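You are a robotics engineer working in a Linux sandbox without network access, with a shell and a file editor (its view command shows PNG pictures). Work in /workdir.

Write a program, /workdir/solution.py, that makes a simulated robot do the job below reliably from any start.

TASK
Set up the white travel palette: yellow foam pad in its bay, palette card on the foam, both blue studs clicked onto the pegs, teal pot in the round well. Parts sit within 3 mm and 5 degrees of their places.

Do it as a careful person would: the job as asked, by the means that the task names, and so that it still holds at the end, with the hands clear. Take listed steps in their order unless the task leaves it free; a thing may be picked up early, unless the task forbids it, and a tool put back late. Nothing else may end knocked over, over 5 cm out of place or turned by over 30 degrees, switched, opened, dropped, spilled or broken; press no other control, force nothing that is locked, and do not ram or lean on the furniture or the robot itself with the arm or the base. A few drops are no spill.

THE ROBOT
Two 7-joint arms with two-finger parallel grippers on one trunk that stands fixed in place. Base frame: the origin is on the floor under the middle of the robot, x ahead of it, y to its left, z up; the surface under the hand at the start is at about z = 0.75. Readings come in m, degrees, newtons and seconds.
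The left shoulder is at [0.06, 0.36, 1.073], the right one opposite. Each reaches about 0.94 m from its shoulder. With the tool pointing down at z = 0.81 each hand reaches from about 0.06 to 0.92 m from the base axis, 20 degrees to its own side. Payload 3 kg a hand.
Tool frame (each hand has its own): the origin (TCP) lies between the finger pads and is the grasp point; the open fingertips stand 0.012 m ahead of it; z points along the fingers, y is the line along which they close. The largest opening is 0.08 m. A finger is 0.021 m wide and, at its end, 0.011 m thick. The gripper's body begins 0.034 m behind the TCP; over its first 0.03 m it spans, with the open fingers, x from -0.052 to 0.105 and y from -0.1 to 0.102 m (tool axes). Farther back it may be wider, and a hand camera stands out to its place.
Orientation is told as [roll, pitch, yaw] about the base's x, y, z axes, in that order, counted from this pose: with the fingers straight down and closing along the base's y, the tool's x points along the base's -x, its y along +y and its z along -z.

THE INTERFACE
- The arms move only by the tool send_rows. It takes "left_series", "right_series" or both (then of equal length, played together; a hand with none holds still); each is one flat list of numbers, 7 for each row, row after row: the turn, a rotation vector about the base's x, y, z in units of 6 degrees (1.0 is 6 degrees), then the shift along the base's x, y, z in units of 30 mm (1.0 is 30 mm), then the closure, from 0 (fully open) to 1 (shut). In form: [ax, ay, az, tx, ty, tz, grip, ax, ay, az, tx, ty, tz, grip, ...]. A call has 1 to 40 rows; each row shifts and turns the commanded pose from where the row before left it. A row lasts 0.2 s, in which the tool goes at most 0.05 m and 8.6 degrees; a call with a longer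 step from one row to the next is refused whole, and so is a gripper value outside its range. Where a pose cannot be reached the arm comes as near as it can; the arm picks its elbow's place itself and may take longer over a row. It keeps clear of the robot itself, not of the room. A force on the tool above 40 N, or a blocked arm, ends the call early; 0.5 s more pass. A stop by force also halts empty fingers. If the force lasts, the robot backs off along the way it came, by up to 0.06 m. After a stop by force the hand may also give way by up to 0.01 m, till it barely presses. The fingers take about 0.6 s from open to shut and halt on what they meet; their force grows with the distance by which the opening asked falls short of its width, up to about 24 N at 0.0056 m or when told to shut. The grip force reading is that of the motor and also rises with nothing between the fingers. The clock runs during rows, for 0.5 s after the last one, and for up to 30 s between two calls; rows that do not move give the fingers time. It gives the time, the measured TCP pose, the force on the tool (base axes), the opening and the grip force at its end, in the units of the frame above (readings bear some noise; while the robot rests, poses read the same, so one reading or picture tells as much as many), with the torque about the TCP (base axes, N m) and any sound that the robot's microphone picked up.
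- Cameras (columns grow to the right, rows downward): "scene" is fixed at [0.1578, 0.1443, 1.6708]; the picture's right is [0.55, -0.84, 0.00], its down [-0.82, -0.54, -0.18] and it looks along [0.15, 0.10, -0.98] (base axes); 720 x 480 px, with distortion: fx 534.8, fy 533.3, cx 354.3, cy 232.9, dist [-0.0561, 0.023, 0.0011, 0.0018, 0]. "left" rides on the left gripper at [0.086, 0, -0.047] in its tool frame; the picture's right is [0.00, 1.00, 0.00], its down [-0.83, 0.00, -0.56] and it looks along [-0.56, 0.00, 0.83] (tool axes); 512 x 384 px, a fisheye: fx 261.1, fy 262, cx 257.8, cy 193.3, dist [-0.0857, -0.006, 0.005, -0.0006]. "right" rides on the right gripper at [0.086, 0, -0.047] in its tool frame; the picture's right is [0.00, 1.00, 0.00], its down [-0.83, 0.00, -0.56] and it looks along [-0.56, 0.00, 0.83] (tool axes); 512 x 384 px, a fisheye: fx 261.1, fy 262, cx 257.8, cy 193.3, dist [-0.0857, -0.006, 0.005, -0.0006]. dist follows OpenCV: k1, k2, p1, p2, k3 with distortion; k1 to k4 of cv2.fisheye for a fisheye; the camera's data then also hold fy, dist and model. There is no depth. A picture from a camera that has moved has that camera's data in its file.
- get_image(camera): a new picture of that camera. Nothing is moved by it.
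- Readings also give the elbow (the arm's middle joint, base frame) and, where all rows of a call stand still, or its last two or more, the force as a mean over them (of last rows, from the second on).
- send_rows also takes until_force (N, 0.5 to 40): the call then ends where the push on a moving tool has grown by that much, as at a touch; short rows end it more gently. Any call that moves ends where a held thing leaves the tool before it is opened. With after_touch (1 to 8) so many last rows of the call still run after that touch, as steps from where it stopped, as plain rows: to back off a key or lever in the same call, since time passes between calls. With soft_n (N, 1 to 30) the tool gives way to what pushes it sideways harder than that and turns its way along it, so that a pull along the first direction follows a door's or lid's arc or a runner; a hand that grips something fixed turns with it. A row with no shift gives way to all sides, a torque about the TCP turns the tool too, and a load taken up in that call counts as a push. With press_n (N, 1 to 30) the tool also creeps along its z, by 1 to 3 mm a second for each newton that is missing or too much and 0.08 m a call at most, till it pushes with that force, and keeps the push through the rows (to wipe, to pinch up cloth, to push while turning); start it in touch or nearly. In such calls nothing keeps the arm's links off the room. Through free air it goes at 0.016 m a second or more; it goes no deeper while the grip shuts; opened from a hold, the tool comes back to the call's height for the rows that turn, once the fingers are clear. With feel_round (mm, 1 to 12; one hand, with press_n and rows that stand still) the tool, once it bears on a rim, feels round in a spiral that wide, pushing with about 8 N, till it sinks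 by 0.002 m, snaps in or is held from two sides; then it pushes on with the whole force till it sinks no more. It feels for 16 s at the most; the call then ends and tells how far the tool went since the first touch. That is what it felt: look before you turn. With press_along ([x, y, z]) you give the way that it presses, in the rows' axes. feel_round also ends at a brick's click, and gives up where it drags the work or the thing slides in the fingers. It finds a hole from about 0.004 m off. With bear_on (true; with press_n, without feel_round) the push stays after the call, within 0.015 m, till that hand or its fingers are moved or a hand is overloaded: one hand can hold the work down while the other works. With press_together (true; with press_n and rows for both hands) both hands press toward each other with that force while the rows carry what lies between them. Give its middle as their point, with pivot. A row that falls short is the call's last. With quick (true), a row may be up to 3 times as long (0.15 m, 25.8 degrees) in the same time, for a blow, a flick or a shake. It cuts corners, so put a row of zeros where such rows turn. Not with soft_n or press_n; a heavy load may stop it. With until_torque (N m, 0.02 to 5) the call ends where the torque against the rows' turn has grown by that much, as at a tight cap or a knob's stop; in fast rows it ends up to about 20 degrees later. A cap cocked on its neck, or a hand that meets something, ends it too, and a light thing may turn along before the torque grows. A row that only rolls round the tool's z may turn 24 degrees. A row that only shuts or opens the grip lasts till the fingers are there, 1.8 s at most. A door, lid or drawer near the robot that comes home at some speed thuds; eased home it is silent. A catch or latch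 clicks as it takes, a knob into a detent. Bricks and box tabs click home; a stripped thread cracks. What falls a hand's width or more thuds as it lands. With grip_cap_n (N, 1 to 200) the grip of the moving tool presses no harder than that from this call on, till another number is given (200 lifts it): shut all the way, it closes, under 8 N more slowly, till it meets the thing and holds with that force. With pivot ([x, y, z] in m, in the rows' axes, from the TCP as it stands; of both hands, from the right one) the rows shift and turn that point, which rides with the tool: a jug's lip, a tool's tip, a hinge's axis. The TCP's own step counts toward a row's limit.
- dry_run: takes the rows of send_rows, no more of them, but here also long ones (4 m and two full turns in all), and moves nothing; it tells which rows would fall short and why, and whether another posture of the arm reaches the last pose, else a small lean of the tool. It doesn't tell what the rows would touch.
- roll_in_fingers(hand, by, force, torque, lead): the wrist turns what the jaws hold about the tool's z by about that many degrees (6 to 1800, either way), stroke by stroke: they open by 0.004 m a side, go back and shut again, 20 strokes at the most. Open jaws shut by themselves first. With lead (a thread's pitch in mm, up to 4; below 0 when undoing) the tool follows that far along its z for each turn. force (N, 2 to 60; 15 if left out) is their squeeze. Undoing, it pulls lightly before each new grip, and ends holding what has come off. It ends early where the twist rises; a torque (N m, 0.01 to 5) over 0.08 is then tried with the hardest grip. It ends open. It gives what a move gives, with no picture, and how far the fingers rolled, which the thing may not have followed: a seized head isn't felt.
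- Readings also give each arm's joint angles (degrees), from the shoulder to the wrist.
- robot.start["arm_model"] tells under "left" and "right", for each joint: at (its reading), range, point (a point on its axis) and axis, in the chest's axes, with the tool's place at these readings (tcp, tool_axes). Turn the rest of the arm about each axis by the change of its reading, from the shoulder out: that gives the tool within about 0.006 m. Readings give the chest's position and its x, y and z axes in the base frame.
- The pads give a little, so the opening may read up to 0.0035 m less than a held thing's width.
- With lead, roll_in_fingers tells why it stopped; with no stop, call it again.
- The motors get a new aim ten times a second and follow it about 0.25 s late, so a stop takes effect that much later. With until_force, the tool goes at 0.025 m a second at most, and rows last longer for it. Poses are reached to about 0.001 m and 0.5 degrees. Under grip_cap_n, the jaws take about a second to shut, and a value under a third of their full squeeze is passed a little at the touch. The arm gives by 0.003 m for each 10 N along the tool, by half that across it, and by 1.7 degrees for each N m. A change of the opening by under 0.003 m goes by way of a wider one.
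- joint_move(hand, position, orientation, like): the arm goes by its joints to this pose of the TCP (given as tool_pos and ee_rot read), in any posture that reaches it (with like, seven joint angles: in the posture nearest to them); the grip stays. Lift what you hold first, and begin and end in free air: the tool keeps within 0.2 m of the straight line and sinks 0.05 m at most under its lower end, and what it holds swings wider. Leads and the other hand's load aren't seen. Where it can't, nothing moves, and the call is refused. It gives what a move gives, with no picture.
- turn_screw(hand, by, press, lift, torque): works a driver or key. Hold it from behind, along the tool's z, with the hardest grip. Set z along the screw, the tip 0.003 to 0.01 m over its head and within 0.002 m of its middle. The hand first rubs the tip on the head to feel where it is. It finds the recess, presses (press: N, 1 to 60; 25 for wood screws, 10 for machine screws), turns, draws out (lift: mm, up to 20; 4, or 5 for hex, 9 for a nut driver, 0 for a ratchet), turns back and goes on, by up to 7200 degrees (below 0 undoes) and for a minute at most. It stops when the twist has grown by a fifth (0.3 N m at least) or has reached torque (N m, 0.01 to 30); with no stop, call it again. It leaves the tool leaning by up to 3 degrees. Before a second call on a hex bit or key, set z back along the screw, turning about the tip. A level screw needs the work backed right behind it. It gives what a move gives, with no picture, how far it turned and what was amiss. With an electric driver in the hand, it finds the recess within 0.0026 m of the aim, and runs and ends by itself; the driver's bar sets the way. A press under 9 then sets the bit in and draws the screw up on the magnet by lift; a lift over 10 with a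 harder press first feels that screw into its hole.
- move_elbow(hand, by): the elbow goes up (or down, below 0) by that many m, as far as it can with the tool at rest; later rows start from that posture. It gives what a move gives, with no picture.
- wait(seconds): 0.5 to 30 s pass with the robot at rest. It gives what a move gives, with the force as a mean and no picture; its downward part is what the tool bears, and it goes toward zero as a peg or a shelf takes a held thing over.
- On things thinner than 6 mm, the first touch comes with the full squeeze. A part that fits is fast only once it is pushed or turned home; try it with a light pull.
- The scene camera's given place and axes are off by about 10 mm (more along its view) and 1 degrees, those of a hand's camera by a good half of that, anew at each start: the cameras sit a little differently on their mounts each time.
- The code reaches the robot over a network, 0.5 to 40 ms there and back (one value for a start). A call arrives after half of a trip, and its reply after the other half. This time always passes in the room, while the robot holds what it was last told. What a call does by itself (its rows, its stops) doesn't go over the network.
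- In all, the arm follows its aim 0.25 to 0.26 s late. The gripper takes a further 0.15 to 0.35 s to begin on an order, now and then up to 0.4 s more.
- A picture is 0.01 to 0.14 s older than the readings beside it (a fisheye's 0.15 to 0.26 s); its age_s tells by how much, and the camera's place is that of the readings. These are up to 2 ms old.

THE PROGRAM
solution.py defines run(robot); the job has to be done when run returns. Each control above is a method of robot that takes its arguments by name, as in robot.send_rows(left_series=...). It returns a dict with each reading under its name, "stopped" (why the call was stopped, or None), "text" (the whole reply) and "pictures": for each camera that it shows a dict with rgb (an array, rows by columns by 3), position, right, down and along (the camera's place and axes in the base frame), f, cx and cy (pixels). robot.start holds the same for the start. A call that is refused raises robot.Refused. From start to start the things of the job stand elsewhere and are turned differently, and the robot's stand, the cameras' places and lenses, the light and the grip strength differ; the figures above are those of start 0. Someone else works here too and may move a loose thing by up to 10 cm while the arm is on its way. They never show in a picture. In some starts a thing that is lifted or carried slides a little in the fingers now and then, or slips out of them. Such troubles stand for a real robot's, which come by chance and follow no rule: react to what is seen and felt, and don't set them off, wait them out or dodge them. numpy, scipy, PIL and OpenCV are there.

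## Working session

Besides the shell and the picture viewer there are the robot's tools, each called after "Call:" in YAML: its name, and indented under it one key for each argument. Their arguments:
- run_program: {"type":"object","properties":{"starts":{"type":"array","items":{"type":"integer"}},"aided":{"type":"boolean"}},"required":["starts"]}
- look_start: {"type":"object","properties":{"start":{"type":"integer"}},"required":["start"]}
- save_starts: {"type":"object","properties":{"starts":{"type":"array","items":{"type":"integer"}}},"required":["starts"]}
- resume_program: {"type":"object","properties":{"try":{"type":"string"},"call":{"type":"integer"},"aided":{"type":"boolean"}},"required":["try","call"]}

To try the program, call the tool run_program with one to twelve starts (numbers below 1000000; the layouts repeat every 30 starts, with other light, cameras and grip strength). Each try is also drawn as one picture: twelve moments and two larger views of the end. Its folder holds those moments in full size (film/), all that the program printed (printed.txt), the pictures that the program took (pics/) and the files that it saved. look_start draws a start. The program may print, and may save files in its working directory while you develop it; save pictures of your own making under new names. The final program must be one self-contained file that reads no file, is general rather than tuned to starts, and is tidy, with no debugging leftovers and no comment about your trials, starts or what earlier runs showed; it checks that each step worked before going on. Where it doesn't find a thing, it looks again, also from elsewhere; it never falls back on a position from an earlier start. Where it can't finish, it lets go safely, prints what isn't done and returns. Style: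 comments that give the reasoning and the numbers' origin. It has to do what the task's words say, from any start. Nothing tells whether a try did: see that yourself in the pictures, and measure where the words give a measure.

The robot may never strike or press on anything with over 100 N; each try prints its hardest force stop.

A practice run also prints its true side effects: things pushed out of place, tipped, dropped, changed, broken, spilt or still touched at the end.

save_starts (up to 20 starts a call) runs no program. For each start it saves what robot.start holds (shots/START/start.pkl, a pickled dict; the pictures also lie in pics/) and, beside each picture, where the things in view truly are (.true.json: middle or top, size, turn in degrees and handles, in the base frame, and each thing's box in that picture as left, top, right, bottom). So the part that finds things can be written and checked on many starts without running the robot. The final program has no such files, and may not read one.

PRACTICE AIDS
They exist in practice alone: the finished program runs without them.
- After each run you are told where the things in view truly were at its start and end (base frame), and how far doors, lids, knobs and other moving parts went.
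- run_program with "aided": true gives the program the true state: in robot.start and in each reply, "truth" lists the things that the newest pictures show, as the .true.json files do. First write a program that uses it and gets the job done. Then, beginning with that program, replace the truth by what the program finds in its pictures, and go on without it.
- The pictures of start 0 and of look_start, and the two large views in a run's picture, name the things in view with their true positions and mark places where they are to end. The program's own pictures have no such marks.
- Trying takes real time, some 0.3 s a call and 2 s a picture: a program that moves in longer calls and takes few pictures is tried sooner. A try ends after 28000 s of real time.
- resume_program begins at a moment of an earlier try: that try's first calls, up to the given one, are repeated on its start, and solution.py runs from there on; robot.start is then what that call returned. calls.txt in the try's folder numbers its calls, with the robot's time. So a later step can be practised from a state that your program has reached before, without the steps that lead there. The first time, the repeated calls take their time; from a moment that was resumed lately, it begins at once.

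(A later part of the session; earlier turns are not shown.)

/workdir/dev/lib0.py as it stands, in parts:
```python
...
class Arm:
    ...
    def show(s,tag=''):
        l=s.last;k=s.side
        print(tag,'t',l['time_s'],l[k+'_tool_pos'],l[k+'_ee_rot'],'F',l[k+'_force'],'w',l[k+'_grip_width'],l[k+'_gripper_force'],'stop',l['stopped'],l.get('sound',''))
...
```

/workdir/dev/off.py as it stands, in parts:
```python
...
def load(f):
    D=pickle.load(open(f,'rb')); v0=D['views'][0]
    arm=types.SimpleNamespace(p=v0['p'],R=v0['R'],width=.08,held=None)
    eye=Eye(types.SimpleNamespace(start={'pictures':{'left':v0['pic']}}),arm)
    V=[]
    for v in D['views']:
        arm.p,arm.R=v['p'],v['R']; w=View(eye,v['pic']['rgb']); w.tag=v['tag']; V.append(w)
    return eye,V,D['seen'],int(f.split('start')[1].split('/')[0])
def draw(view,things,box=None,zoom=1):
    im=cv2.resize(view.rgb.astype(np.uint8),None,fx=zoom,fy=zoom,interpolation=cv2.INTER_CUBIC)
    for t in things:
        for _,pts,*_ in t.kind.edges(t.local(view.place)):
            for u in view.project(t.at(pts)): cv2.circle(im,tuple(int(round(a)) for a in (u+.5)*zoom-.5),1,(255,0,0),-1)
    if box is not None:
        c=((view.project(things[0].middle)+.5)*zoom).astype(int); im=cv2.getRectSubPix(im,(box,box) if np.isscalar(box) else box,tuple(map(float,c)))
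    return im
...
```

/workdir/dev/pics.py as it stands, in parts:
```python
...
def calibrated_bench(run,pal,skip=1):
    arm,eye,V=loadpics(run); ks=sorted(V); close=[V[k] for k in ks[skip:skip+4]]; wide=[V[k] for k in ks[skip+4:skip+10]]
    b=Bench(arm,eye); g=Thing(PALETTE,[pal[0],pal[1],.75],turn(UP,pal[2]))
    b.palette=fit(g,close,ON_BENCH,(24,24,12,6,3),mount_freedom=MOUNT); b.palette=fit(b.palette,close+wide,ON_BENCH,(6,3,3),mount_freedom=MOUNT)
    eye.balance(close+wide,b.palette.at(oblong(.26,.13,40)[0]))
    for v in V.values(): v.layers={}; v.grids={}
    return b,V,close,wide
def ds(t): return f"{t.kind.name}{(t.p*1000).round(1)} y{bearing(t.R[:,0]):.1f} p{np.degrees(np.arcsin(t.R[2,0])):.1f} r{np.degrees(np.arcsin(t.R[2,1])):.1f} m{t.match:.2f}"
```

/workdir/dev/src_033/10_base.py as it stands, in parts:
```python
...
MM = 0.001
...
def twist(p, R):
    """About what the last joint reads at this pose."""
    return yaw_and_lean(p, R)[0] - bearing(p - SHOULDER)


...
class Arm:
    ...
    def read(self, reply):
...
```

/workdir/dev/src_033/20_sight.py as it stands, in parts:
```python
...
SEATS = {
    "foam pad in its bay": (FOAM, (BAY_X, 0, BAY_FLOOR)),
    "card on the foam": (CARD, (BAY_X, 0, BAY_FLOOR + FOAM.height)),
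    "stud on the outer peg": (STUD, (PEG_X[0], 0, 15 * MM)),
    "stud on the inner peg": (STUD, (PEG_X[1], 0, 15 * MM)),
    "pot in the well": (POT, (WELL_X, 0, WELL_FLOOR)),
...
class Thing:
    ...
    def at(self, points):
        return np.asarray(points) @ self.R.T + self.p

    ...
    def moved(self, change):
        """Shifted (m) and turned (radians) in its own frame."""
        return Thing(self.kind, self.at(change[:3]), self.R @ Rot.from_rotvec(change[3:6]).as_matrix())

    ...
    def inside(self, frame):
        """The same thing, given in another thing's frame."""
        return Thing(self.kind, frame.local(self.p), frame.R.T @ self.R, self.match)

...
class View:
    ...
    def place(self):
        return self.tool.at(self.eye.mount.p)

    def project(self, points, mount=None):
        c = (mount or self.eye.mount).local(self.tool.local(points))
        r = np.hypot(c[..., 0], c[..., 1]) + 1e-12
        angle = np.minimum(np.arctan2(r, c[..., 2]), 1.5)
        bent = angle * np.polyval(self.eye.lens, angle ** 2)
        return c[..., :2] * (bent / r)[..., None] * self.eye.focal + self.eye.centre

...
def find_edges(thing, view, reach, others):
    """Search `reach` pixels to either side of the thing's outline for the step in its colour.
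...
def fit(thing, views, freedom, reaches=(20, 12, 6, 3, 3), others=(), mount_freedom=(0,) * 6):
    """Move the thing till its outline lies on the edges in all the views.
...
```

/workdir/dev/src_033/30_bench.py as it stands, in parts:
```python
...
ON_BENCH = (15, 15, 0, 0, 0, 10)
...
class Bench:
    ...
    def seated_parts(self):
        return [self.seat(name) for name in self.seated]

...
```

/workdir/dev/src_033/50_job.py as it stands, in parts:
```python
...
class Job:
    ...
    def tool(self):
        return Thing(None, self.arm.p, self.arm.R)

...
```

View /workdir/dev/v.png

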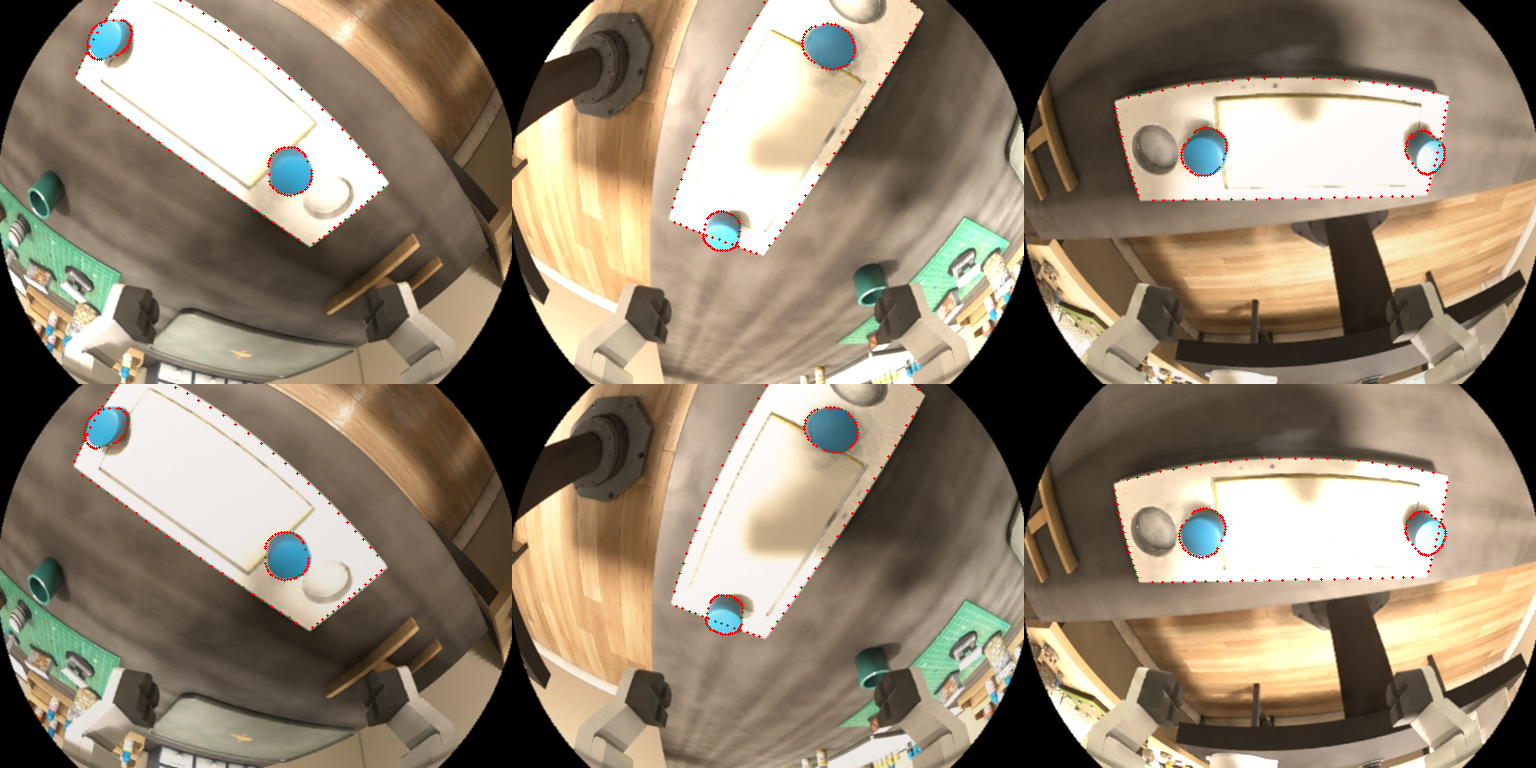

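```bash
cd /workdir && for s in 1032 1033 1034 1035 1036 1037 1038 1039 1040 1041 1042 1043; do python3 - <<EOF
import json,glob,numpy as np
a=[json.load(open(f)).get('age_s') for f in glob.glob('/workdir/runs/034_start$s/pics/*_left.json')]; a=[x for x in a if x is not None]
print($s,len(a),np.min(a) if a else None,np.mean(a).round(3) if a else None,np.max(a) if a else None)
EOF
done; cat runs/034_start1032/pics/415_left.json | tr -d '\n ' | cut -c1-600; cat > dev/h6.py <<'EOF'
exec(open('/workdir/dev/pics.py').read())
run='034_start1032'
b,V,close,wide=calibrated_bench(run,(.641,.167,82))
b.seated=list(SEATS)[:4]; eye=b.eye
pal=fit(b.palette,[V[k] for k in (415,417,419,429,431,433,437,439,441)],ON_BENCH,(12,6,3,3),b.seated_parts()); b.palette=pal; m=eye.mount
for k in (415,417,419,429,431,433,437,439,441,519,521,524,528,530,532):
    eye.mount=m; m0=fit(pal,[V[k]],(.01,)*2+(0,)*4,(3,),b.seated_parts()).match
    f=fit(pal,[V[k]],(0,)*6,(6,3,3),b.seated_parts(),mount_freedom=(2,2,2,1,1,1)); d=eye.mount.inside(m)
    print(k,'twist',round(twist(V[k].tool.p,V[k].tool.R)),'m',round(m0,2),round(f.match,2),(d.p*1000).round(1),Rot.from_matrix(d.R).as_rotvec(degrees=True).round(2))
EOF
echo; python3 dev/h6.py
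```

```text
1032 246 0.201 0.219 0.235
1033 160 0.223 0.24 0.256
1034 93 0.157 0.171 0.189
1035 105 0.205 0.222 0.238
1036 107 0.159 0.175 0.191
1037 57 0.22 0.235 0.252
1038 70 0.196 0.212 0.229
1039 86 0.2 0.216 0.233
1040 68 0.171 0.188 0.202
1041 82 0.199 0.215 0.231
1042 95 0.165 0.18 0.197
1043 76 0.186 0.203 0.218
{"position":[0.5913,0.1515,0.9079],"right":[-0.5544,0.8322,0.0026],"down":[0.6915,0.459,0.5577],"along":[0.463,0.3111,-0.83],"f":261.1,"cx":257.8,"cy":193.3,"fy":262.0,"dist":[-0.0857,-0.006,0.005,-0.0006],"model":"fisheye","age_s":0.223}

415 twist 49 m 0.7 1.0 [-1.2  0.3 -0.3] [ 0.02  0.13 -0.14]
417 twist -48 m 0.88 1.0 [-1.6  1.8  0.6] [ 0.52  0.34 -0.18]
419 twist -170 m 1.0 1.0 [-0.2  0.1  0.7] [ 0.13 -0.09 -0.13]
429 twist -169 m 0.94 0.94 [0.3 0.3 0.5] [ 0.17 -0.26 -0.05]
431 twist -48 m 0.62 1.0 [-1.4  0.2  0.2] [ 0.13  0.32 -0.25]
433 twist 49 m 0.64 1.0 [-1.5  0.3 -0.3] [ 0.14  0.14 -0.17]
437 twist 49 m 0.7 1.0 [-2.  -0.8 -0.7] [ 0.1   0.15 -0.15]
439 twist -48 m 0.92 1.0 [-1.2  0.3  0.2] [ 0.12  0.2  -0.02]
441 twist -169 m 0.99 0.99 [-0.8  0.1  0.6] [0.09 0.07 0.  ]
519 twist 48 m 0.43 1.0 [-1.2  0.3  0.1] [ 0.16 -0.08 -0.07]
521 twist -48 m 0.79 1.0 [-1.2  0.6  0.5] [0.27 0.15 0.03]
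524 twist -170 m 0.96 0.96 [0.1 0.5 0.3] [ 0.2  -0.13  0.06]
528 twist 48 m 0.1 1.0 [-2.1  0.8  0.2] [ 0.01  0.07 -0.14]
530 twist -49 m 1.0 1.0 [-1.2  1.   0.5] [0.25 0.2  0.14]
532 twist -170 m 1.0 1.0 [-0.1  0.4  0.3] [ 0.15 -0.09  0.04]
```

```bash
cd /workdir && cat > dev/h7.py <<'EOF'
exec(open('/workdir/dev/pics.py').read())
run='034_start1032'
b,V,close,wide=calibrated_bench(run,(.641,.167,82))
b.seated=list(SEATS)[:4]; eye=b.eye; m=eye.mount; ks=sorted(V)
print([ (k,round(V[k].place[2],2)) for k in ks[:14]])
print('cal',[round(fit(b.palette,[v],(.01,)*2+(0,)*4,(3,)).match,2) for v in close+wide])
K=(415,417,419,429,431,433,437,439,441); views=[V[k] for k in K]
pal=fit(b.palette,views,ON_BENCH,(6,3,3),b.seated_parts(),mount_freedom=(3,3,3,.5,.5,.5)); d=eye.mount.inside(m)
print('remount',ds(pal),(d.p*1000).round(1),Rot.from_matrix(d.R).as_rotvec(degrees=True).round(2))
print([round(fit(pal,[v],(.01,)*2+(0,)*4,(3,),b.seated_parts()).match,2) for v in views])
p2=fit(b.palette,close+wide,ON_BENCH,(6,3,3)); print('cal views with new mount',ds(p2),[round(fit(p2,[v],(.01,)*2+(0,)*4,(3,)).match,2) for v in close+wide])
eye.mount=m
show([draw(v,[b.palette]) for v in close+wide[:2]],3)
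EOF
python3 dev/h7.py
```

```text
[(4, np.float64(1.04)), (6, np.float64(1.04)), (9, np.float64(1.04)), (11, np.float64(0.89)), (14, np.float64(0.87)), (16, np.float64(0.92)), (19, np.float64(0.87)), (21, np.float64(1.04)), (24, np.float64(1.04)), (26, np.float64(1.04)), (29, np.float64(1.04)), (31, np.float64(1.04)), (33, np.float64(1.04)), (43, np.float64(0.89))]
cal [np.float64(0.69), np.float64(1.0), np.float64(1.0), np.float64(0.76), np.float64(1.0), np.float64(0.81), np.float64(0.88), np.float64(1.0), np.float64(1.0), np.float64(0.63)]
remount palette[639.4 166.5 750. ] y82.1 p0.0 r0.0 m0.98 [-1.   0.7  0.6] [ 0.29 -0.02  0.2 ]
[np.float64(1.0), np.float64(1.0), np.float64(1.0), np.float64(0.94), np.float64(1.0), np.float64(1.0), np.float64(0.85), np.float64(1.0), np.float64(1.0)]
cal views with new mount palette[640.1 167.  750. ] y81.6 p0.0 r0.0 m0.79 [np.float64(0.75), np.float64(1.0), np.float64(0.4), np.float64(0.93), np.float64(0.53), np.float64(1.0), np.float64(0.7), np.float64(0.81), np.float64(1.0), np.float64(0.63)]
```

View /workdir/dev/v.png

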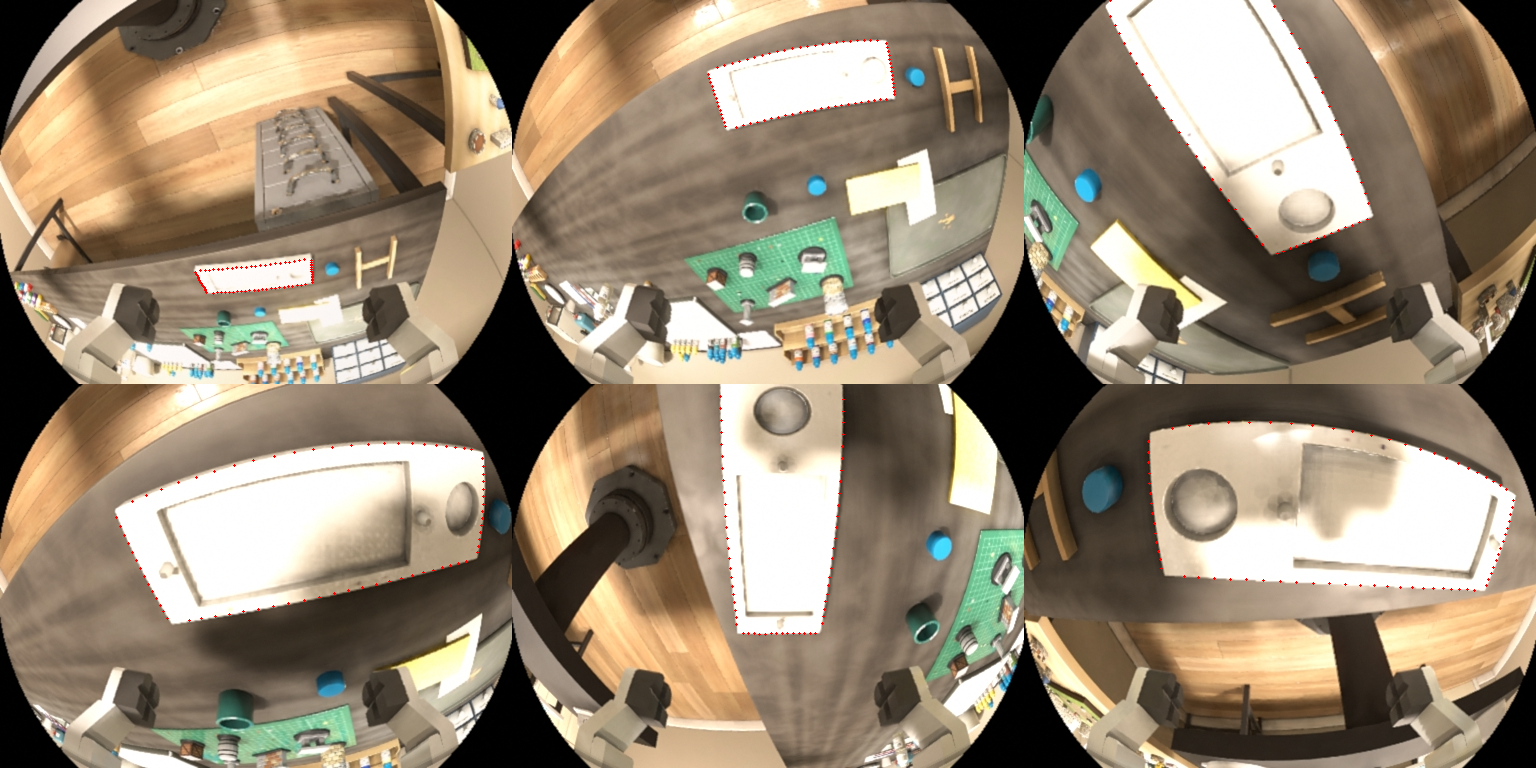

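```bash
cd /workdir && cat > dev/h8.py <<'EOF'
exec(open('/workdir/dev/pics.py').read())
from scipy.optimize import least_squares
run='034_start1032'
b,V,close,wide=calibrated_bench(run,(.641,.167,82),3)
b.seated=list(SEATS)[:4]; eye=b.eye; m=eye.mount; print(ds(b.palette))
K=(415,417,419,429,431,433,437,439,441); views=[V[k] for k in K]
pal=fit(b.palette,views,ON_BENCH,(6,3,3),b.seated_parts()); print(ds(pal))
print([float(round(fit(pal,[v],(.01,)*2+(0,)*4,(3,),b.seated_parts()).match,2)) for v in views])
sets=[(b.palette,close+wide,[]),(pal,views,b.seated_parts())]
E=[[find_edges(p,v,3,o) for v in vs] for p,vs,o in sets]
f0,c0=eye.focal.copy(),eye.centre.copy(); P0={id(v):(v.tool.p.copy(),v.tool.R.copy()) for v in close+wide+views}
def res(x,use):
    x=x*use; mount=m.moved(x[:6]*np.repeat([MM,np.radians(1)],3)); eye.focal=f0*(1+x[6]/100); eye.centre=c0+x[7:9]; r=[]
    for i,((p,vs,o),es) in enumerate(zip(sets,E)):
        q=p.moved(np.r_[x[9+3*i:11+3*i]*MM,x[15]*MM,np.radians(x[16:18]),np.radians(x[11+3*i])])
        for v,(pts,px,out,_) in zip(vs,es):
            v.tool.R=Rot.from_rotvec(np.r_[x[19:21],x[21]],degrees=True).as_matrix()@P0[id(v)][1]
            r.append(np.sum((v.project(q.at(pts),mount)-px)*out,1)+x[18])
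    return r
base=np.zeros(22); base[:6]=1; base[9:15]=1; base[18]=1
for name,idx in (('base',[]),('level',[15]),('focal',[6]),('centre',[7,8]),('tilt',[16,17]),('Rbias',[19,20,21]),('all',[6,7,8,15,16,17,19,20,21])):
    use=base.copy(); use[idx]=1
    s=least_squares(lambda x:np.r_[np.concatenate(res(x,use)),x*.1],np.zeros(22),loss='cauchy',f_scale=.6); r=res(s.x,use)
    print(name,round(s.cost,1),(s.x*use)[[*range(6),*idx,18]].round(2),'\n   ',np.array([np.sqrt(np.mean(np.minimum(a**2,4))) for a in r]).round(1))
EOF
python3 dev/h8.py
```

```text
palette[640.3 166.8 750. ] y81.9 p0.0 r0.0 m0.93
palette[639.4 166.2 750. ] y82.4 p0.0 r0.0 m0.79
[0.61, 0.88, 0.94, 0.94, 0.6, 0.67, 0.7, 0.79, 0.99]
base 86.4 [-0.9  -0.03  0.01 -0.    0.08  0.02  0.35] 
    [1.  0.9 1.3 0.3 0.5 0.4 0.2 0.2 0.5 0.2 0.4 0.3 0.3 0.4 0.3 0.5 1.  0.2 0.3]
level 86.3 [-0.92  0.85 -1.21  0.01  0.08  0.04  1.5   0.34] 
    [1.  0.9 1.3 0.3 0.5 0.4 0.2 0.2 0.5 0.2 0.4 0.3 0.3 0.4 0.3 0.5 1.  0.2 0.3]
focal 85.3 [-0.9   0.02 -0.4   0.01  0.08  0.02  0.18  0.38] 
    [1.  0.9 1.3 0.3 0.5 0.4 0.2 0.1 0.6 0.3 0.4 0.3 0.3 0.4 0.3 0.5 1.  0.2 0.3]
centre 85.7 [-0.92 -0.03  0.01 -0.01  0.39  0.04  1.24  0.01  0.34] 
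    [1.  0.9 1.2 0.2 0.5 0.4 0.2 0.2 0.6 0.3 0.4 0.3 0.3 0.4 0.3 0.5 1.  0.2 0.3]
tilt 85.9 [-0.89 -0.   -0.02 -0.    0.08  0.02 -0.08 -0.08  0.37] 
    [1.1 0.9 1.3 0.3 0.5 0.4 0.2 0.2 0.5 0.2 0.4 0.3 0.3 0.4 0.3 0.5 1.  0.3 0.3]
Rbias 85.4 [ 0.19 -0.08 -0.07 -0.02 -0.37  0.7   0.02 -0.05  0.81  0.38] 
    [1.  0.9 1.3 0.3 0.5 0.4 0.2 0.2 0.5 0.2 0.4 0.3 0.3 0.4 0.3 0.5 1.  0.2 0.3]
all 81.3 [ 0.18  1.38 -2.41 -0.06  0.23  0.85  0.15  2.54  0.24  2.43 -0.13 -0.09  0.07 -0.06  0.91  0.4 ] 
    [1.  0.9 1.2 0.3 0.5 0.4 0.2 0.2 0.6 0.2 0.5 0.3 0.3 0.4 0.3 0.5 1.  0.3 0.3]
```

```bash
cd /workdir && cat dev/build.sh && ls && ls dev | head -100 && cat src/*.py | diff - solution.py | head; diff -r src dev/src_033 && echo same; wc -l solution.py; ls runs 2>/dev/null | tail -20
```

```text
#!/bin/bash
cd /workdir; cat src/*.py "$@" > solution.py; python3 -m py_compile solution.py
__pycache__
dev
pics
runs
shots
solution.py
src
start0
a1.py
a2.py
a3.py
a4.py
a5.py
a6.py
a7.py
a8.py
a9.py
across.py
build.sh
c1.py
cal4.npy
cardgrips.py
chk.py
d1.py
d2.py
d3.py
d4.py
drops.txt
e1.py
e2.py
e3.py
e4.py
e5.py
e6.py
e7.py
ed.py
edit1.py
edit2.py
edit3.py
edit4.py
ev.sh
geo0.py
h1.py
h2.py
h3.py
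h4.py
h5.py
h6.py
h7.py
h8.py
judge.py
lg.sh
lib0.py
lib1.py
log.py
m0.png
m1.png
m2.png
m3.png
m4.png
mont.py
off.py
p1.py
p2.py
p3.py
p4.py
p5.py
p6.py
p7.py
p8.py
p9.py
pics.py
q1.py
q2.py
q3.py
r1.py
r2.py
r3.py
r4.py
r5.py
r6.py
r7.py
r8.py
s1.py
s2.py
s3.py
s4.py
s5.py
sheet.py
slides.py
smoke.py
src_016
src_019
src_026
src_027
src_029
src_030
src_031
src_033
strip.py
survey.py
t1.py
t2.py
t3.py
t4.py
t5.py
t6.py
u1.py
same
1684 solution.py
033_start364
033_start368
033_start370
033_start371
033_start372
033_start377
033_start380
033_start384
034_start1032
034_start1033
034_start1034
034_start1035
034_start1036
034_start1037
034_start1038
034_start1039
034_start1040
034_start1041
034_start1042
034_start1043
```

```bash
cd /workdir && sed -n 1,520p solution.py
```

```text
"""Set up the travel palette: foam pad, card, both studs and the pot, in that order.

The left arm does all of it, guided by its own camera. The seats leave about 1 mm of play, far
less than the cameras' given places are good for, so the camera is first calibrated on the
palette's outline and the bench's height is felt. Things are then found by colour and placed
exactly by fitting their outlines to several pictures at once.

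Each round looks at the next part from close by, pinches it where the fingers have room, sees how
it sits in them, carries it low and seats it. Then the palette is looked at and felt, and only
what is found seated counts as done. So a slip, a drop or a shoved thing just means another round.

Lengths are in m and angles in degrees, unless marked; poses are in the robot's base frame.
"""
from itertools import islice, product

import cv2
import numpy as np
from scipy.ndimage import gaussian_filter1d
from scipy.spatial import ConvexHull
from scipy.spatial.transform import Rotation as Rot

MM = 0.001
UP = np.array([0.0, 0.0, 1.0])
FLAT = np.array([1.0, 1.0, 0.0])
DOWN = np.diag([-1.0, 1.0, -1.0])       # tool axes at roll = pitch = yaw = 0

# The robot, from its description.
BENCH = 0.75                            # nominal height of the bench top
SHOULDER = np.array([0.06, 0.36, 1.073])
TIP = 12 * MM                           # fingertips ahead of the TCP
FINGER = 21 * MM                        # a finger's width
OPEN = 80 * MM
EYE = np.array([0.086, 0.0, -0.047])    # hand camera in the tool frame
EYE_AXES = np.array([[0, 1, 0], [-0.827, 0, -0.562], [-0.562, 0, 0.827]]).T
# By the arm model the elbow is straight at a stretch (see below) of 0.719 m and fully bent at
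# 0.213 m. To come nearer still, down to 0.18 m, the arm swings it aside toward the trunk.
BENT, SWUNG = 0.216, 0.185
CRUISE = BENCH + 0.092                  # TCP height at which the tips clear all in the work area


# ---------------------------------------------------------------- geometry

def unit(v):
    return v / np.maximum(np.linalg.norm(v, axis=-1, keepdims=True), 1e-12)


def turn(axis, degrees):
    return Rot.from_rotvec(np.radians(degrees) * np.asarray(axis, float)).as_matrix()


def along(degrees):
    return np.array([np.cos(np.radians(degrees)), np.sin(np.radians(degrees)), 0.0])


def bearing(v):
    return np.degrees(np.arctan2(v[1], v[0]))


def wrap(degrees, period=360.0):
    return (degrees + period / 2) % period - period / 2


def radius(p):
    """Level distance from the shoulder."""
    return np.linalg.norm((p - SHOULDER) * FLAT, axis=-1)


def slope(v):
    """Angle between a direction and the vertical."""
    return np.degrees(np.arccos(np.clip(abs(v[2]), 0, 1)))


def upright(yaw):
    """Tool axes with the fingers straight down; the camera looks toward `yaw`."""
    return turn(UP, yaw) @ DOWN


def leaning(p, R, degrees):
    """R tipped so that the fingers point away from the shoulder, which adds reach at p."""
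    return turn(np.cross(unit((p - SHOULDER) * FLAT), UP), degrees) @ R


def yaw_and_lean(p, R):
    """Split tool axes into a yaw and a lean (rotation vector).

    The last joint reads yaw minus the arm's bearing and runs from -209 to 119 degrees,
    so the yaw is unwrapped about the middle of that range."""
    axis = np.cross(UP, -R[:, 2])
    lean = unit(axis) * np.arctan2(np.linalg.norm(axis), -R[2, 2])
    yaw = bearing((Rot.from_rotvec(-lean).as_matrix() @ R @ DOWN)[:, 0])
    middle = bearing(p - SHOULDER) - 45
    return middle + wrap(yaw - middle), lean


def stretch(p, R):
    """Distance from the shoulder to the wrist, which by the arm model lies 0.21 m behind
    the TCP and 0.088 m off the tool's axis."""
    w = p - 0.2104 * R[:, 2] - SHOULDER
    axial = w @ R[:, 2]
    return np.hypot(axial, np.linalg.norm(w - axial * R[:, 2]) - 0.088)


def twist(p, R):
    """About what the last joint reads at this pose."""
    return yaw_and_lean(p, R)[0] - bearing(p - SHOULDER)


def reachable(p, R, near=BENT, far=0.706):
    return near < stretch(p, R) < far and -200 < twist(p, R) < 110


def held_off(p, R, least):
    """The pose, shifted away from the shoulder if its stretch is less than that."""
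    for _ in range(3):
        p = p + max(least - stretch(p, R), 0) * unit((p - SHOULDER) * FLAT)
    return p, R


# ---------------------------------------------------------------- the arm

class Arm:
    """The left arm. Rows count from the commanded pose, which is tracked here as the aim."""

    def __init__(self, robot):
        self.robot = robot
        self.closure = 0.0
        self.held = None                # the part in the fingers, in the tool frame
        self.popped = False             # a stud was heard to come off its peg
        self.read(robot.start)
        self.aim_p, self.aim_R = self.p, self.R

    def read(self, reply):
        self.p = np.array(reply["left_tool_pos"])
        self.R = Rot.from_euler("xyz", reply["left_ee_rot"], degrees=True).as_matrix() @ DOWN
        self.width = reply["left_grip_width"]
        self.swing = reply["left_joint angles"][2]      # of the elbow, out of the arm's upright plane
        self.stopped = reply["stopped"]
        self.heard = str(reply.get("heard"))
        self.popped |= "pop" in self.heard

    def play(self, poses, **options):
        """Run through absolute poses, one row each. False if the robot stopped on the way."""
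        for first in range(0, len(poses), 40):
            rows, lag = [], self.aim_p - self.p
            for p, R in poses[first:first + 40]:
                rotation = Rot.from_matrix(R @ self.aim_R.T).as_rotvec(degrees=True)
                rows += [*rotation / 6, *(p - self.aim_p) / 0.03, self.closure]
                self.aim_p, self.aim_R = p, R
            reply = self.robot.send_rows(left_series=[float(v) for v in rows], **options)
            self.read(reply)
            fell_short = "out of reach" in reply["text"] or np.linalg.norm(self.aim_p - self.p) > 12 * MM
            if self.stopped or fell_short:
                # After a stop or a row out of reach the robot aims at where the tool got.
                self.aim_p, self.aim_R = self.p + lag * FLAT * (np.linalg.norm(lag) < 3 * MM), self.R
                return False
        return True

    def path(self, p, R, step, start=None):
        """Poses to the goal, eased in and out. They curve round the shoulder, where a straight
        line could leave the arm's reach, and turn the way the last joint allows."""
        ends = []
        for q, axes in (start or (self.aim_p, self.aim_R), (p, R)):
            yaw, lean = yaw_and_lean(q, axes)
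            polar = radius(q), bearing(q - SHOULDER), q[2] - SHOULDER[2]
            ends.append(np.r_[polar, yaw, lean, min(stretch(q, axes), BENT)])
        change = ends[1] - ends[0]
        length = np.linalg.norm(change[:3] * [1, np.radians(max(ends[0][0], ends[1][0])), 1])
        angle = abs(change[3]) + np.degrees(np.linalg.norm(change[4:7]))
        # A row may turn 8.6 degrees. The first and the last row are half steps.
        steps = np.r_[0.5, np.ones(int(max(length / step, angle / 8.3))), 0.5] if length + angle * MM > 2 * MM else [1]
        states = ends[0] + np.outer(np.cumsum(steps) / np.sum(steps), change)
        return [held_off(SHOULDER + r * along(around) + z * UP, Rot.from_rotvec(lean).as_matrix() @ upright(yaw), least)
                for r, around, z, yaw, *lean, least in states]

    def move(self, p, R=None, step=0.04, **options):
        return self.play(self.path(p, self.aim_R if R is None else R, step), **options)

    def route(self, stops, step):
        """Poses from the present aim through all the stops."""
        poses = [(self.aim_p, self.aim_R)]
        for stop in stops:
            poses += self.path(*stop, step, start=poses[-1])
        return poses[1:]

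    def travel(self, p, R, height=CRUISE, step=0.04, via=()):
        """Up to a safe height, across and down; ends with a still row for a sharp picture.
        Rising bends the elbow further, so near the shoulder the way goes outward as well."""
        stops = [held_off(q * FLAT + height * UP, axes, BENT)
                 for q, axes in [(self.aim_p, self.aim_R), *via, (p, R)] if q[2] < height]
        poses = self.route(stops + [(p, R)], step)
        return self.play(poses + poses[-1:])

    def rise(self, height, step=0.04):
        least = min(stretch(self.aim_p, self.aim_R), BENT)
        return self.move(*held_off(self.aim_p + height * UP, self.aim_R, least), step)

    def reset_elbow(self):
        """An elbow that has swung aside stays there, and then meets the trunk. In free air,
        a move by the joints sets it upright again."""
        if abs(self.swing) > 60:
            around = bearing(self.p - SHOULDER)
            p = SHOULDER + 0.42 * along(around) - 0.1 * UP
            self.travel(p, self.aim_R)
            self.read(self.robot.joint_move(hand="left", position=p.tolist(), orientation=[0.0, 0.0, around - 45],
                                            like=[-around, -10.0, 0.0, 150.0, 0.0, 45.0, -45.0]))
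            self.aim_p, self.aim_R = self.p, self.R

    def settle(self, p, R, within=0.5 * MM):
        """Correct the pose by the readings; False if something is in the way. Even the least
        move scatters by 0.5 mm, so this takes several goes, and the demand eases with each."""
        for attempt in range(12):
            miss = p - self.p
            askew = Rot.from_matrix(R @ self.R.T).as_rotvec()
            ease = 1 + attempt / 15
            if np.linalg.norm(miss * [1, 1, 0.6]) < within * ease and np.linalg.norm(askew) < np.radians(0.3) * ease:
                break
            righted = Rot.from_rotvec(0.8 * askew).as_matrix() @ self.aim_R
            if not self.move(self.aim_p + 0.75 * miss, righted, until_force=4):
                return False
        return np.linalg.norm(p - self.p) < 2 * MM

    def touch(self, shift, force=3.0, step=2 * MM):
        """Shift slowly till something pushes back with that force; True if it did."""
        count = int(np.ceil(np.linalg.norm(shift) / step))
        poses = [(self.aim_p + shift * k / count, self.aim_R) for k in range(1, count + 1)]
        return not self.play(poses, until_force=force)

    def jaws(self, width, **options):
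        """False if a tip caught on something and tripped the force stop."""
        self.closure = float(np.clip(1 - width / OPEN, 0, 1))
        return self.play([(self.aim_p, self.aim_R)] * 2, **options)


def park_right_arm(robot):
    """One arm does the job; the other waits in front of its own shoulder, out of the way."""
    shift = np.array([0.38, -0.46, 1.05]) - robot.start["right_tool_pos"]
    count = int(np.linalg.norm(shift) / 0.04) + 1
    robot.send_rows(right_series=[0.0, 0.0, 0.0, *map(float, shift / count / 0.03), 0.0] * count)


def viewpoint(target, yaw, distance, slant=23.0):
    """A tool pose from which the camera sees the target from about that distance, looking
    toward `yaw` at `slant` from the vertical. Where that is out of reach, the tool leans,
    shifts or rises as little as will do. None if nothing does."""
    outward = unit((target - SHOULDER) * FLAT)
    wish = target + distance * (np.cos(np.radians(slant)) * UP - np.sin(np.radians(slant)) * along(yaw))
    options = [(abs(lean) / 12 + abs(shift) / 0.02 + rise / 0.02, lean, shift, rise)
               for lean in (0, 10, 20, 30, -10, -20)
               for shift in (0, -0.02, -0.04, -0.06, -0.09, -0.12, -0.16, 0.02, 0.04, 0.07, 0.1)
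               for rise in (0, 0.02, 0.05, 0.09)]
    for _, lean, shift, rise in sorted(options):
        R = leaning(target, upright(yaw), lean)
        eye = wish + shift * outward + rise * UP
        p = eye - R @ EYE
        x, y, z = (target - eye) @ R @ EYE_AXES
        # The picture's top edge is 44 degrees off its axis, the fingers begin 17 below it.
        in_sight = -21 < np.degrees(np.arctan2(y, z)) < 6 and abs(np.degrees(np.arctan2(x, z))) < 30
        if in_sight and p[2] > CRUISE - 0.02 + abs(lean) * 0.0008 and reachable(p, R, 0.235, 0.70):
            return p, R
    return None


# ---------------------------------------------------------------- shapes

def oblong(length, width, count=14):
    """Points round a rectangle, and their outward normals."""
    points, normals = [], []
    for n, across, reach in (((0, 1), length, width), ((0, -1), length, width),
                             ((1, 0), width, length), ((-1, 0), width, length)):
        steps = np.linspace(-0.44, 0.44, round(count * np.sqrt(across / width)))
        points += [(n[0] * reach / 2 + n[1] * s * across, n[1] * reach / 2 + n[0] * s * across, 0) for s in steps]
        normals += [(*n, 0)] * len(steps)
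    return np.array(points, float), np.array(normals, float)


def circle(diameter, count=40):
    normals = np.array([along(a) for a in np.arange(count) * 360 / count])
    return normals * diameter / 2, normals


def lattice(length, width, spacing):
    """Points that cover a rectangle out to its edges."""
    x, y = np.meshgrid(*(np.linspace(-s / 2, s / 2, int(np.ceil(s / spacing)) + 1) for s in (length, width)))
    return np.c_[x.ravel(), y.ravel(), 0 * x.ravel()]


def crossing(eye, points, height):
    """Where the rays from the eye to the points reach that height: x, y and the share of the way."""
    share = (height - eye[2]) / np.minimum(points[..., 2] - eye[2], -1e-6)
    return (*(eye[k] + share * (points[..., k] - eye[k]) for k in (0, 1)), share)


class Kind:
    """An upright box or cylinder of one colour; its frame lies in the middle of its underside."""

    def __init__(self, name, colour, length, width, height, is_round=False):
        self.name, self.colour, self.is_round = name, colour, is_round
        self.length, self.width, self.height = length * MM, width * MM, height * MM
        self.outline = circle(self.width) if is_round else oblong(self.length, self.width)

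    def covers(self, x, y, margin=0.0):
        if self.is_round:
            return np.hypot(x, y) < self.width / 2 + margin
        return (abs(x) < self.length / 2 + margin) & (abs(y) < self.width / 2 + margin)

    def top(self, x, y, margin):
        """Its height as an obstacle."""
        return np.where(self.covers(x, y, margin), self.height, -np.inf)

    def hides(self, eye, points):
        """Whether it lies between the eye and the points."""
        hidden = False
        for height in np.linspace(self.height, 0, 4 if self.is_round else 1):
            x, y, share = crossing(eye, points, height)
            hidden = hidden | ((share < 1) & self.covers(x, y, 3 * MM))
        return hidden

    def edges(self, eye):
        """Colours that end at an edge, its points, its normals and, unless it is level, its
        direction, as seen from `eye`. Under the lamp a box's sides look as dark as the
        bench, so it ends at its top."""
        points, normals = self.outline
        yield (self.colour,), points + UP * self.height, normals


class Palette(Kind):
    def top(self, x, y, margin):
        top = super().top(x, y, margin)
        top = np.where(BAY.covers(x - BAY_X, y, -margin), BAY_FLOOR, top)
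        top = np.where(WELL.covers(x - WELL_X, y, -margin), WELL_FLOOR, top)
        return np.where(np.min([np.hypot(x - u, y) for u in PEG_X], axis=0) < 3 * MM + margin, PEG_TOP, top)


class Backdrop(Kind):
    def hides(self, eye, points):
        """The palette as it hides the card's edges: white on white has none, whether the card
        lies before or behind it. Over the foam in the bay they show, short of the dark gap round it."""
        x, y, _ = crossing(eye, points, self.height)
        white = self.covers(x, y, 2 * MM) | self.covers(*crossing(eye, points, 0)[:2], 2 * MM)
        return white & ~BAY.covers(x - BAY_X, y, -2.5 * MM)


class Well(Kind):
    def edges(self, eye):
        """A hole: the light side of its edge is the outer one."""
        points, normals = self.outline
        yield ("white",), points, -normals


class Foam(Kind):
    def edges(self, eye):
        """Under the lamp its side may look light or dark, so a side in view counts only from close
        by, in the hand's shadow, where it is yellow down to its foot. Glare may turn the top white."""
        points, normals = self.outline
        far = np.sum((eye - points) * normals, axis=1) < 0.015 * eye[2]
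        yield ("yellow", "white"), points[far] + UP * self.height, normals[far]
        if eye[2] < 0.11:
            yield ("yellow",), points[~far] + UP * MM, normals[~far]    # the edge is rounded by 1 mm


class Card(Kind):
    def edges(self, eye):
        """In glare the foam is hardly darker than a card that lies on it, but still yellower."""
        points, normals = self.outline
        yield ("white", "not yellow"), points + UP * self.height, normals


class Cup(Kind):
    """A cylinder with an opening in one end, in any attitude."""

    def __init__(self, name, colours, width, height, inset, bore, open_end):
        super().__init__(name, colours[0], width, width, height, True)
        self.colours, self.inset, self.bore, self.open_end = colours, inset * MM, bore * MM, open_end

    def edges(self, eye):
        """Its outline: the rims where just one of their two faces is in view, and the wall
        between them. Rounded rims make it look smaller by the inset."""
        points, normals = circle(self.width - 2 * self.inset)
        eye = eye - UP * self.height / 2
        wall = np.sum((eye - points) * normals, axis=1) > 0
        for end in (-1, 1):
            edge = wall != (end * eye[2] > self.height / 2)
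            rim = points + UP * (self.height + end * (self.height - self.inset)) / 2
            yield self.colours, rim[edge], normals[edge] + end * UP
        heights = np.linspace(0, self.height, int(self.height * np.sin(np.radians(slope(unit(eye)))) / 0.002))[1:-1]
        for flank in np.flatnonzero(wall != np.roll(wall, 1)):
            yield self.colours, points[flank] + np.outer(heights, UP), normals[flank] + 0 * heights[:, None], UP
        if self.open_end * unit(eye - self.open_end * UP * self.height / 2)[2] > 0.15:
            points, normals = circle(self.bore, int(self.bore / MM) + 10)
            yield ("light", "dark"), points + UP * self.height * (self.open_end > 0), -normals


class Pot(Kind):
    def edges(self, eye):
        """While it stands, its glossy wall mirrors the bench, and only the lip shows clean edges."""
        points, normals = self.outline
        far = normals @ unit(eye) < 0.1
        yield ("teal",), points[far] + UP * self.height, normals[far]
        yield ("white",), points - 2.6 * MM * normals + UP * self.height, -normals


class Rest(Kind):
    """The wooden pad rest: two rails 8 mm wide, 72 mm apart, and a bar between them."""

    def covers(self, x, y, margin=0.0):
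        rail = abs(abs(y) - 36 * MM) < 4 * MM + margin
        return super().covers(x, y, margin) & (rail | (abs(x) < 8 * MM + margin))

    def edges(self, eye):
        points, normals = oblong(self.length, 8 * MM, 4)
        for side in (-1, 1):
            rail = points + [0, side * 36 * MM, self.height]
            far = np.sum((eye - rail) * normals, axis=1) < 0
            yield ("wood",), rail[far], normals[far]


class Lid(Kind):
    def top(self, x, y, margin):
        """A tray with a 3 mm floor and wall; its faint colour places it only to about 2 mm."""
        margin += 2 * MM
        return np.where(self.covers(x, y, -3 * MM - margin), 3 * MM, super().top(x, y, margin))


# Sizes in mm, measured in calibrated close views; the palette's heights also by touch.
PALETTE = Palette("palette", "white", 204, 74, 14.5)
BACKDROP = Backdrop("palette", "white", 204, 74, 14.5)
BAY = Kind("bay", "white", 118, 57.4, 0)
WELL = Well("well", "white", 34.6, 34.6, 0, True)
FOAM = Foam("foam pad", "yellow", 115, 55, 6)
CARD = Card("card", "white", 114, 54, 0.6)
STUD = Cup("stud", ("blue",), 24, 14, inset=0.55, bore=6.6, open_end=-1)
POT = Pot("pot", "teal", 32, 32, 30, True)
TUMBLED_POT = Cup("pot", ("teal", "dark"), 32, 30, inset=0.5, bore=26.8, open_end=1)
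REST = Rest("pad rest", "wood", 124, 80, 14)
LID = Lid("lid", "olive", 308, 212, 12)
MAT = Kind("cutting mat", "green", 270, 200, 3)

# In the palette's frame, whose x points toward the well; SEATS tells where each part's underside belongs.
BAY_X, WELL_X, PEG_X = -22.3 * MM, 78.7 * MM, (-86.8 * MM, 42.2 * MM)
BAY_FLOOR, WELL_FLOOR, PEG_TOP = 8 * MM, 6 * MM, 23 * MM
SEATS = {
    "foam pad in its bay": (FOAM, (BAY_X, 0, BAY_FLOOR)),
    "card on the foam": (CARD, (BAY_X, 0, BAY_FLOOR + FOAM.height)),
    "stud on the outer peg": (STUD, (PEG_X[0], 0, 15 * MM)),
    "stud on the inner peg": (STUD, (PEG_X[1], 0, 15 * MM)),
    "pot in the well": (POT, (WELL_X, 0, WELL_FLOOR)),
}


class Thing:
    """A kind at a pose, or without a kind, a bare pose. `match` is the share of its outline that
    the pictures bore out; `evidence` also grows with how much of it was in sight."""

    def __init__(self, kind, p, R=np.eye(3), match=0.0):
        self.kind, self.p, self.R = kind, np.array(p, float), R
        self.match, self.evidence = match, 0.0

    def at(self, points):
        return np.asarray(points) @ self.R.T + self.p

    def local(self, points):
        return (points - self.p) @ self.R

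    def moved(self, change):
        """Shifted (m) and turned (radians) in its own frame."""
        return Thing(self.kind, self.at(change[:3]), self.R @ Rot.from_rotvec(change[3:6]).as_matrix())

    def upside_down(self):
        return self.moved([0, 0, self.kind.height, np.pi, 0, 0])

    def inside(self, frame):
        """The same thing, given in another thing's frame."""
        return Thing(self.kind, frame.local(self.p), frame.R.T @ self.R, self.match)

    def carried_by(self, frame):
        """The reverse of `inside`."""
        return Thing(self.kind, frame.at(self.p), frame.R @ self.R, self.match)

    def top(self, points, margin=0.0):
        """The height of its top over or under the points; -inf beside it."""
        if self.kind.is_round and self.tilt > 25:           # tumbled: the drum that encloses it
            reach = np.hypot(self.kind.width, self.kind.height) / 2
            rise = (self.kind.height * abs(self.R[2, 2]) + self.kind.width * np.hypot(*self.R[2, :2])) / 2
            over = np.linalg.norm((points - self.middle) * FLAT, axis=-1) < reach + margin
            return np.where(over, self.middle[2] + rise, -np.inf)
        local = self.local(points)
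        rise = (self.kind.height - local[..., 2]) / max(self.R[2, 2], 0.3)
        x, y, _ = np.moveaxis(local + rise[..., None] * self.R[2], -1, 0)
        return points[..., 2] + rise + self.kind.top(x, y, margin) - self.kind.height

    def hides(self, eye, points):
        return self.kind.hides(self.local(eye), self.local(points))

    @property
    def tilt(self):
        return np.degrees(np.arccos(np.clip(self.R[2, 2], -1, 1)))

    @property
    def middle(self):
        return self.at(UP * self.kind.height / 2)


# ---------------------------------------------------------------- pictures

class Eye:
    """The hand camera: its lens, and its mount in the tool frame."""

    def __init__(self, robot, arm):
        self.robot, self.arm = robot, arm
        picture = robot.start["pictures"]["left"]
        self.focal = np.array([picture["f"], picture["fy"]])
        self.centre = np.array([picture["cx"], picture["cy"]])
        self.lens = np.r_[picture["dist"][::-1], 1.0]
        axes = Rot.from_matrix(np.array([picture[k] for k in ("right", "down", "along")]).T).as_matrix()
        self.mount = Thing(None, (picture["position"] - arm.p) @ arm.R, arm.R.T @ axes)
        self.cast = np.zeros(2)     # log green/red and green/blue of the bare bench

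    def look(self):
        return View(self, self.robot.get_image(camera="left")["pictures"]["left"]["rgb"])
```

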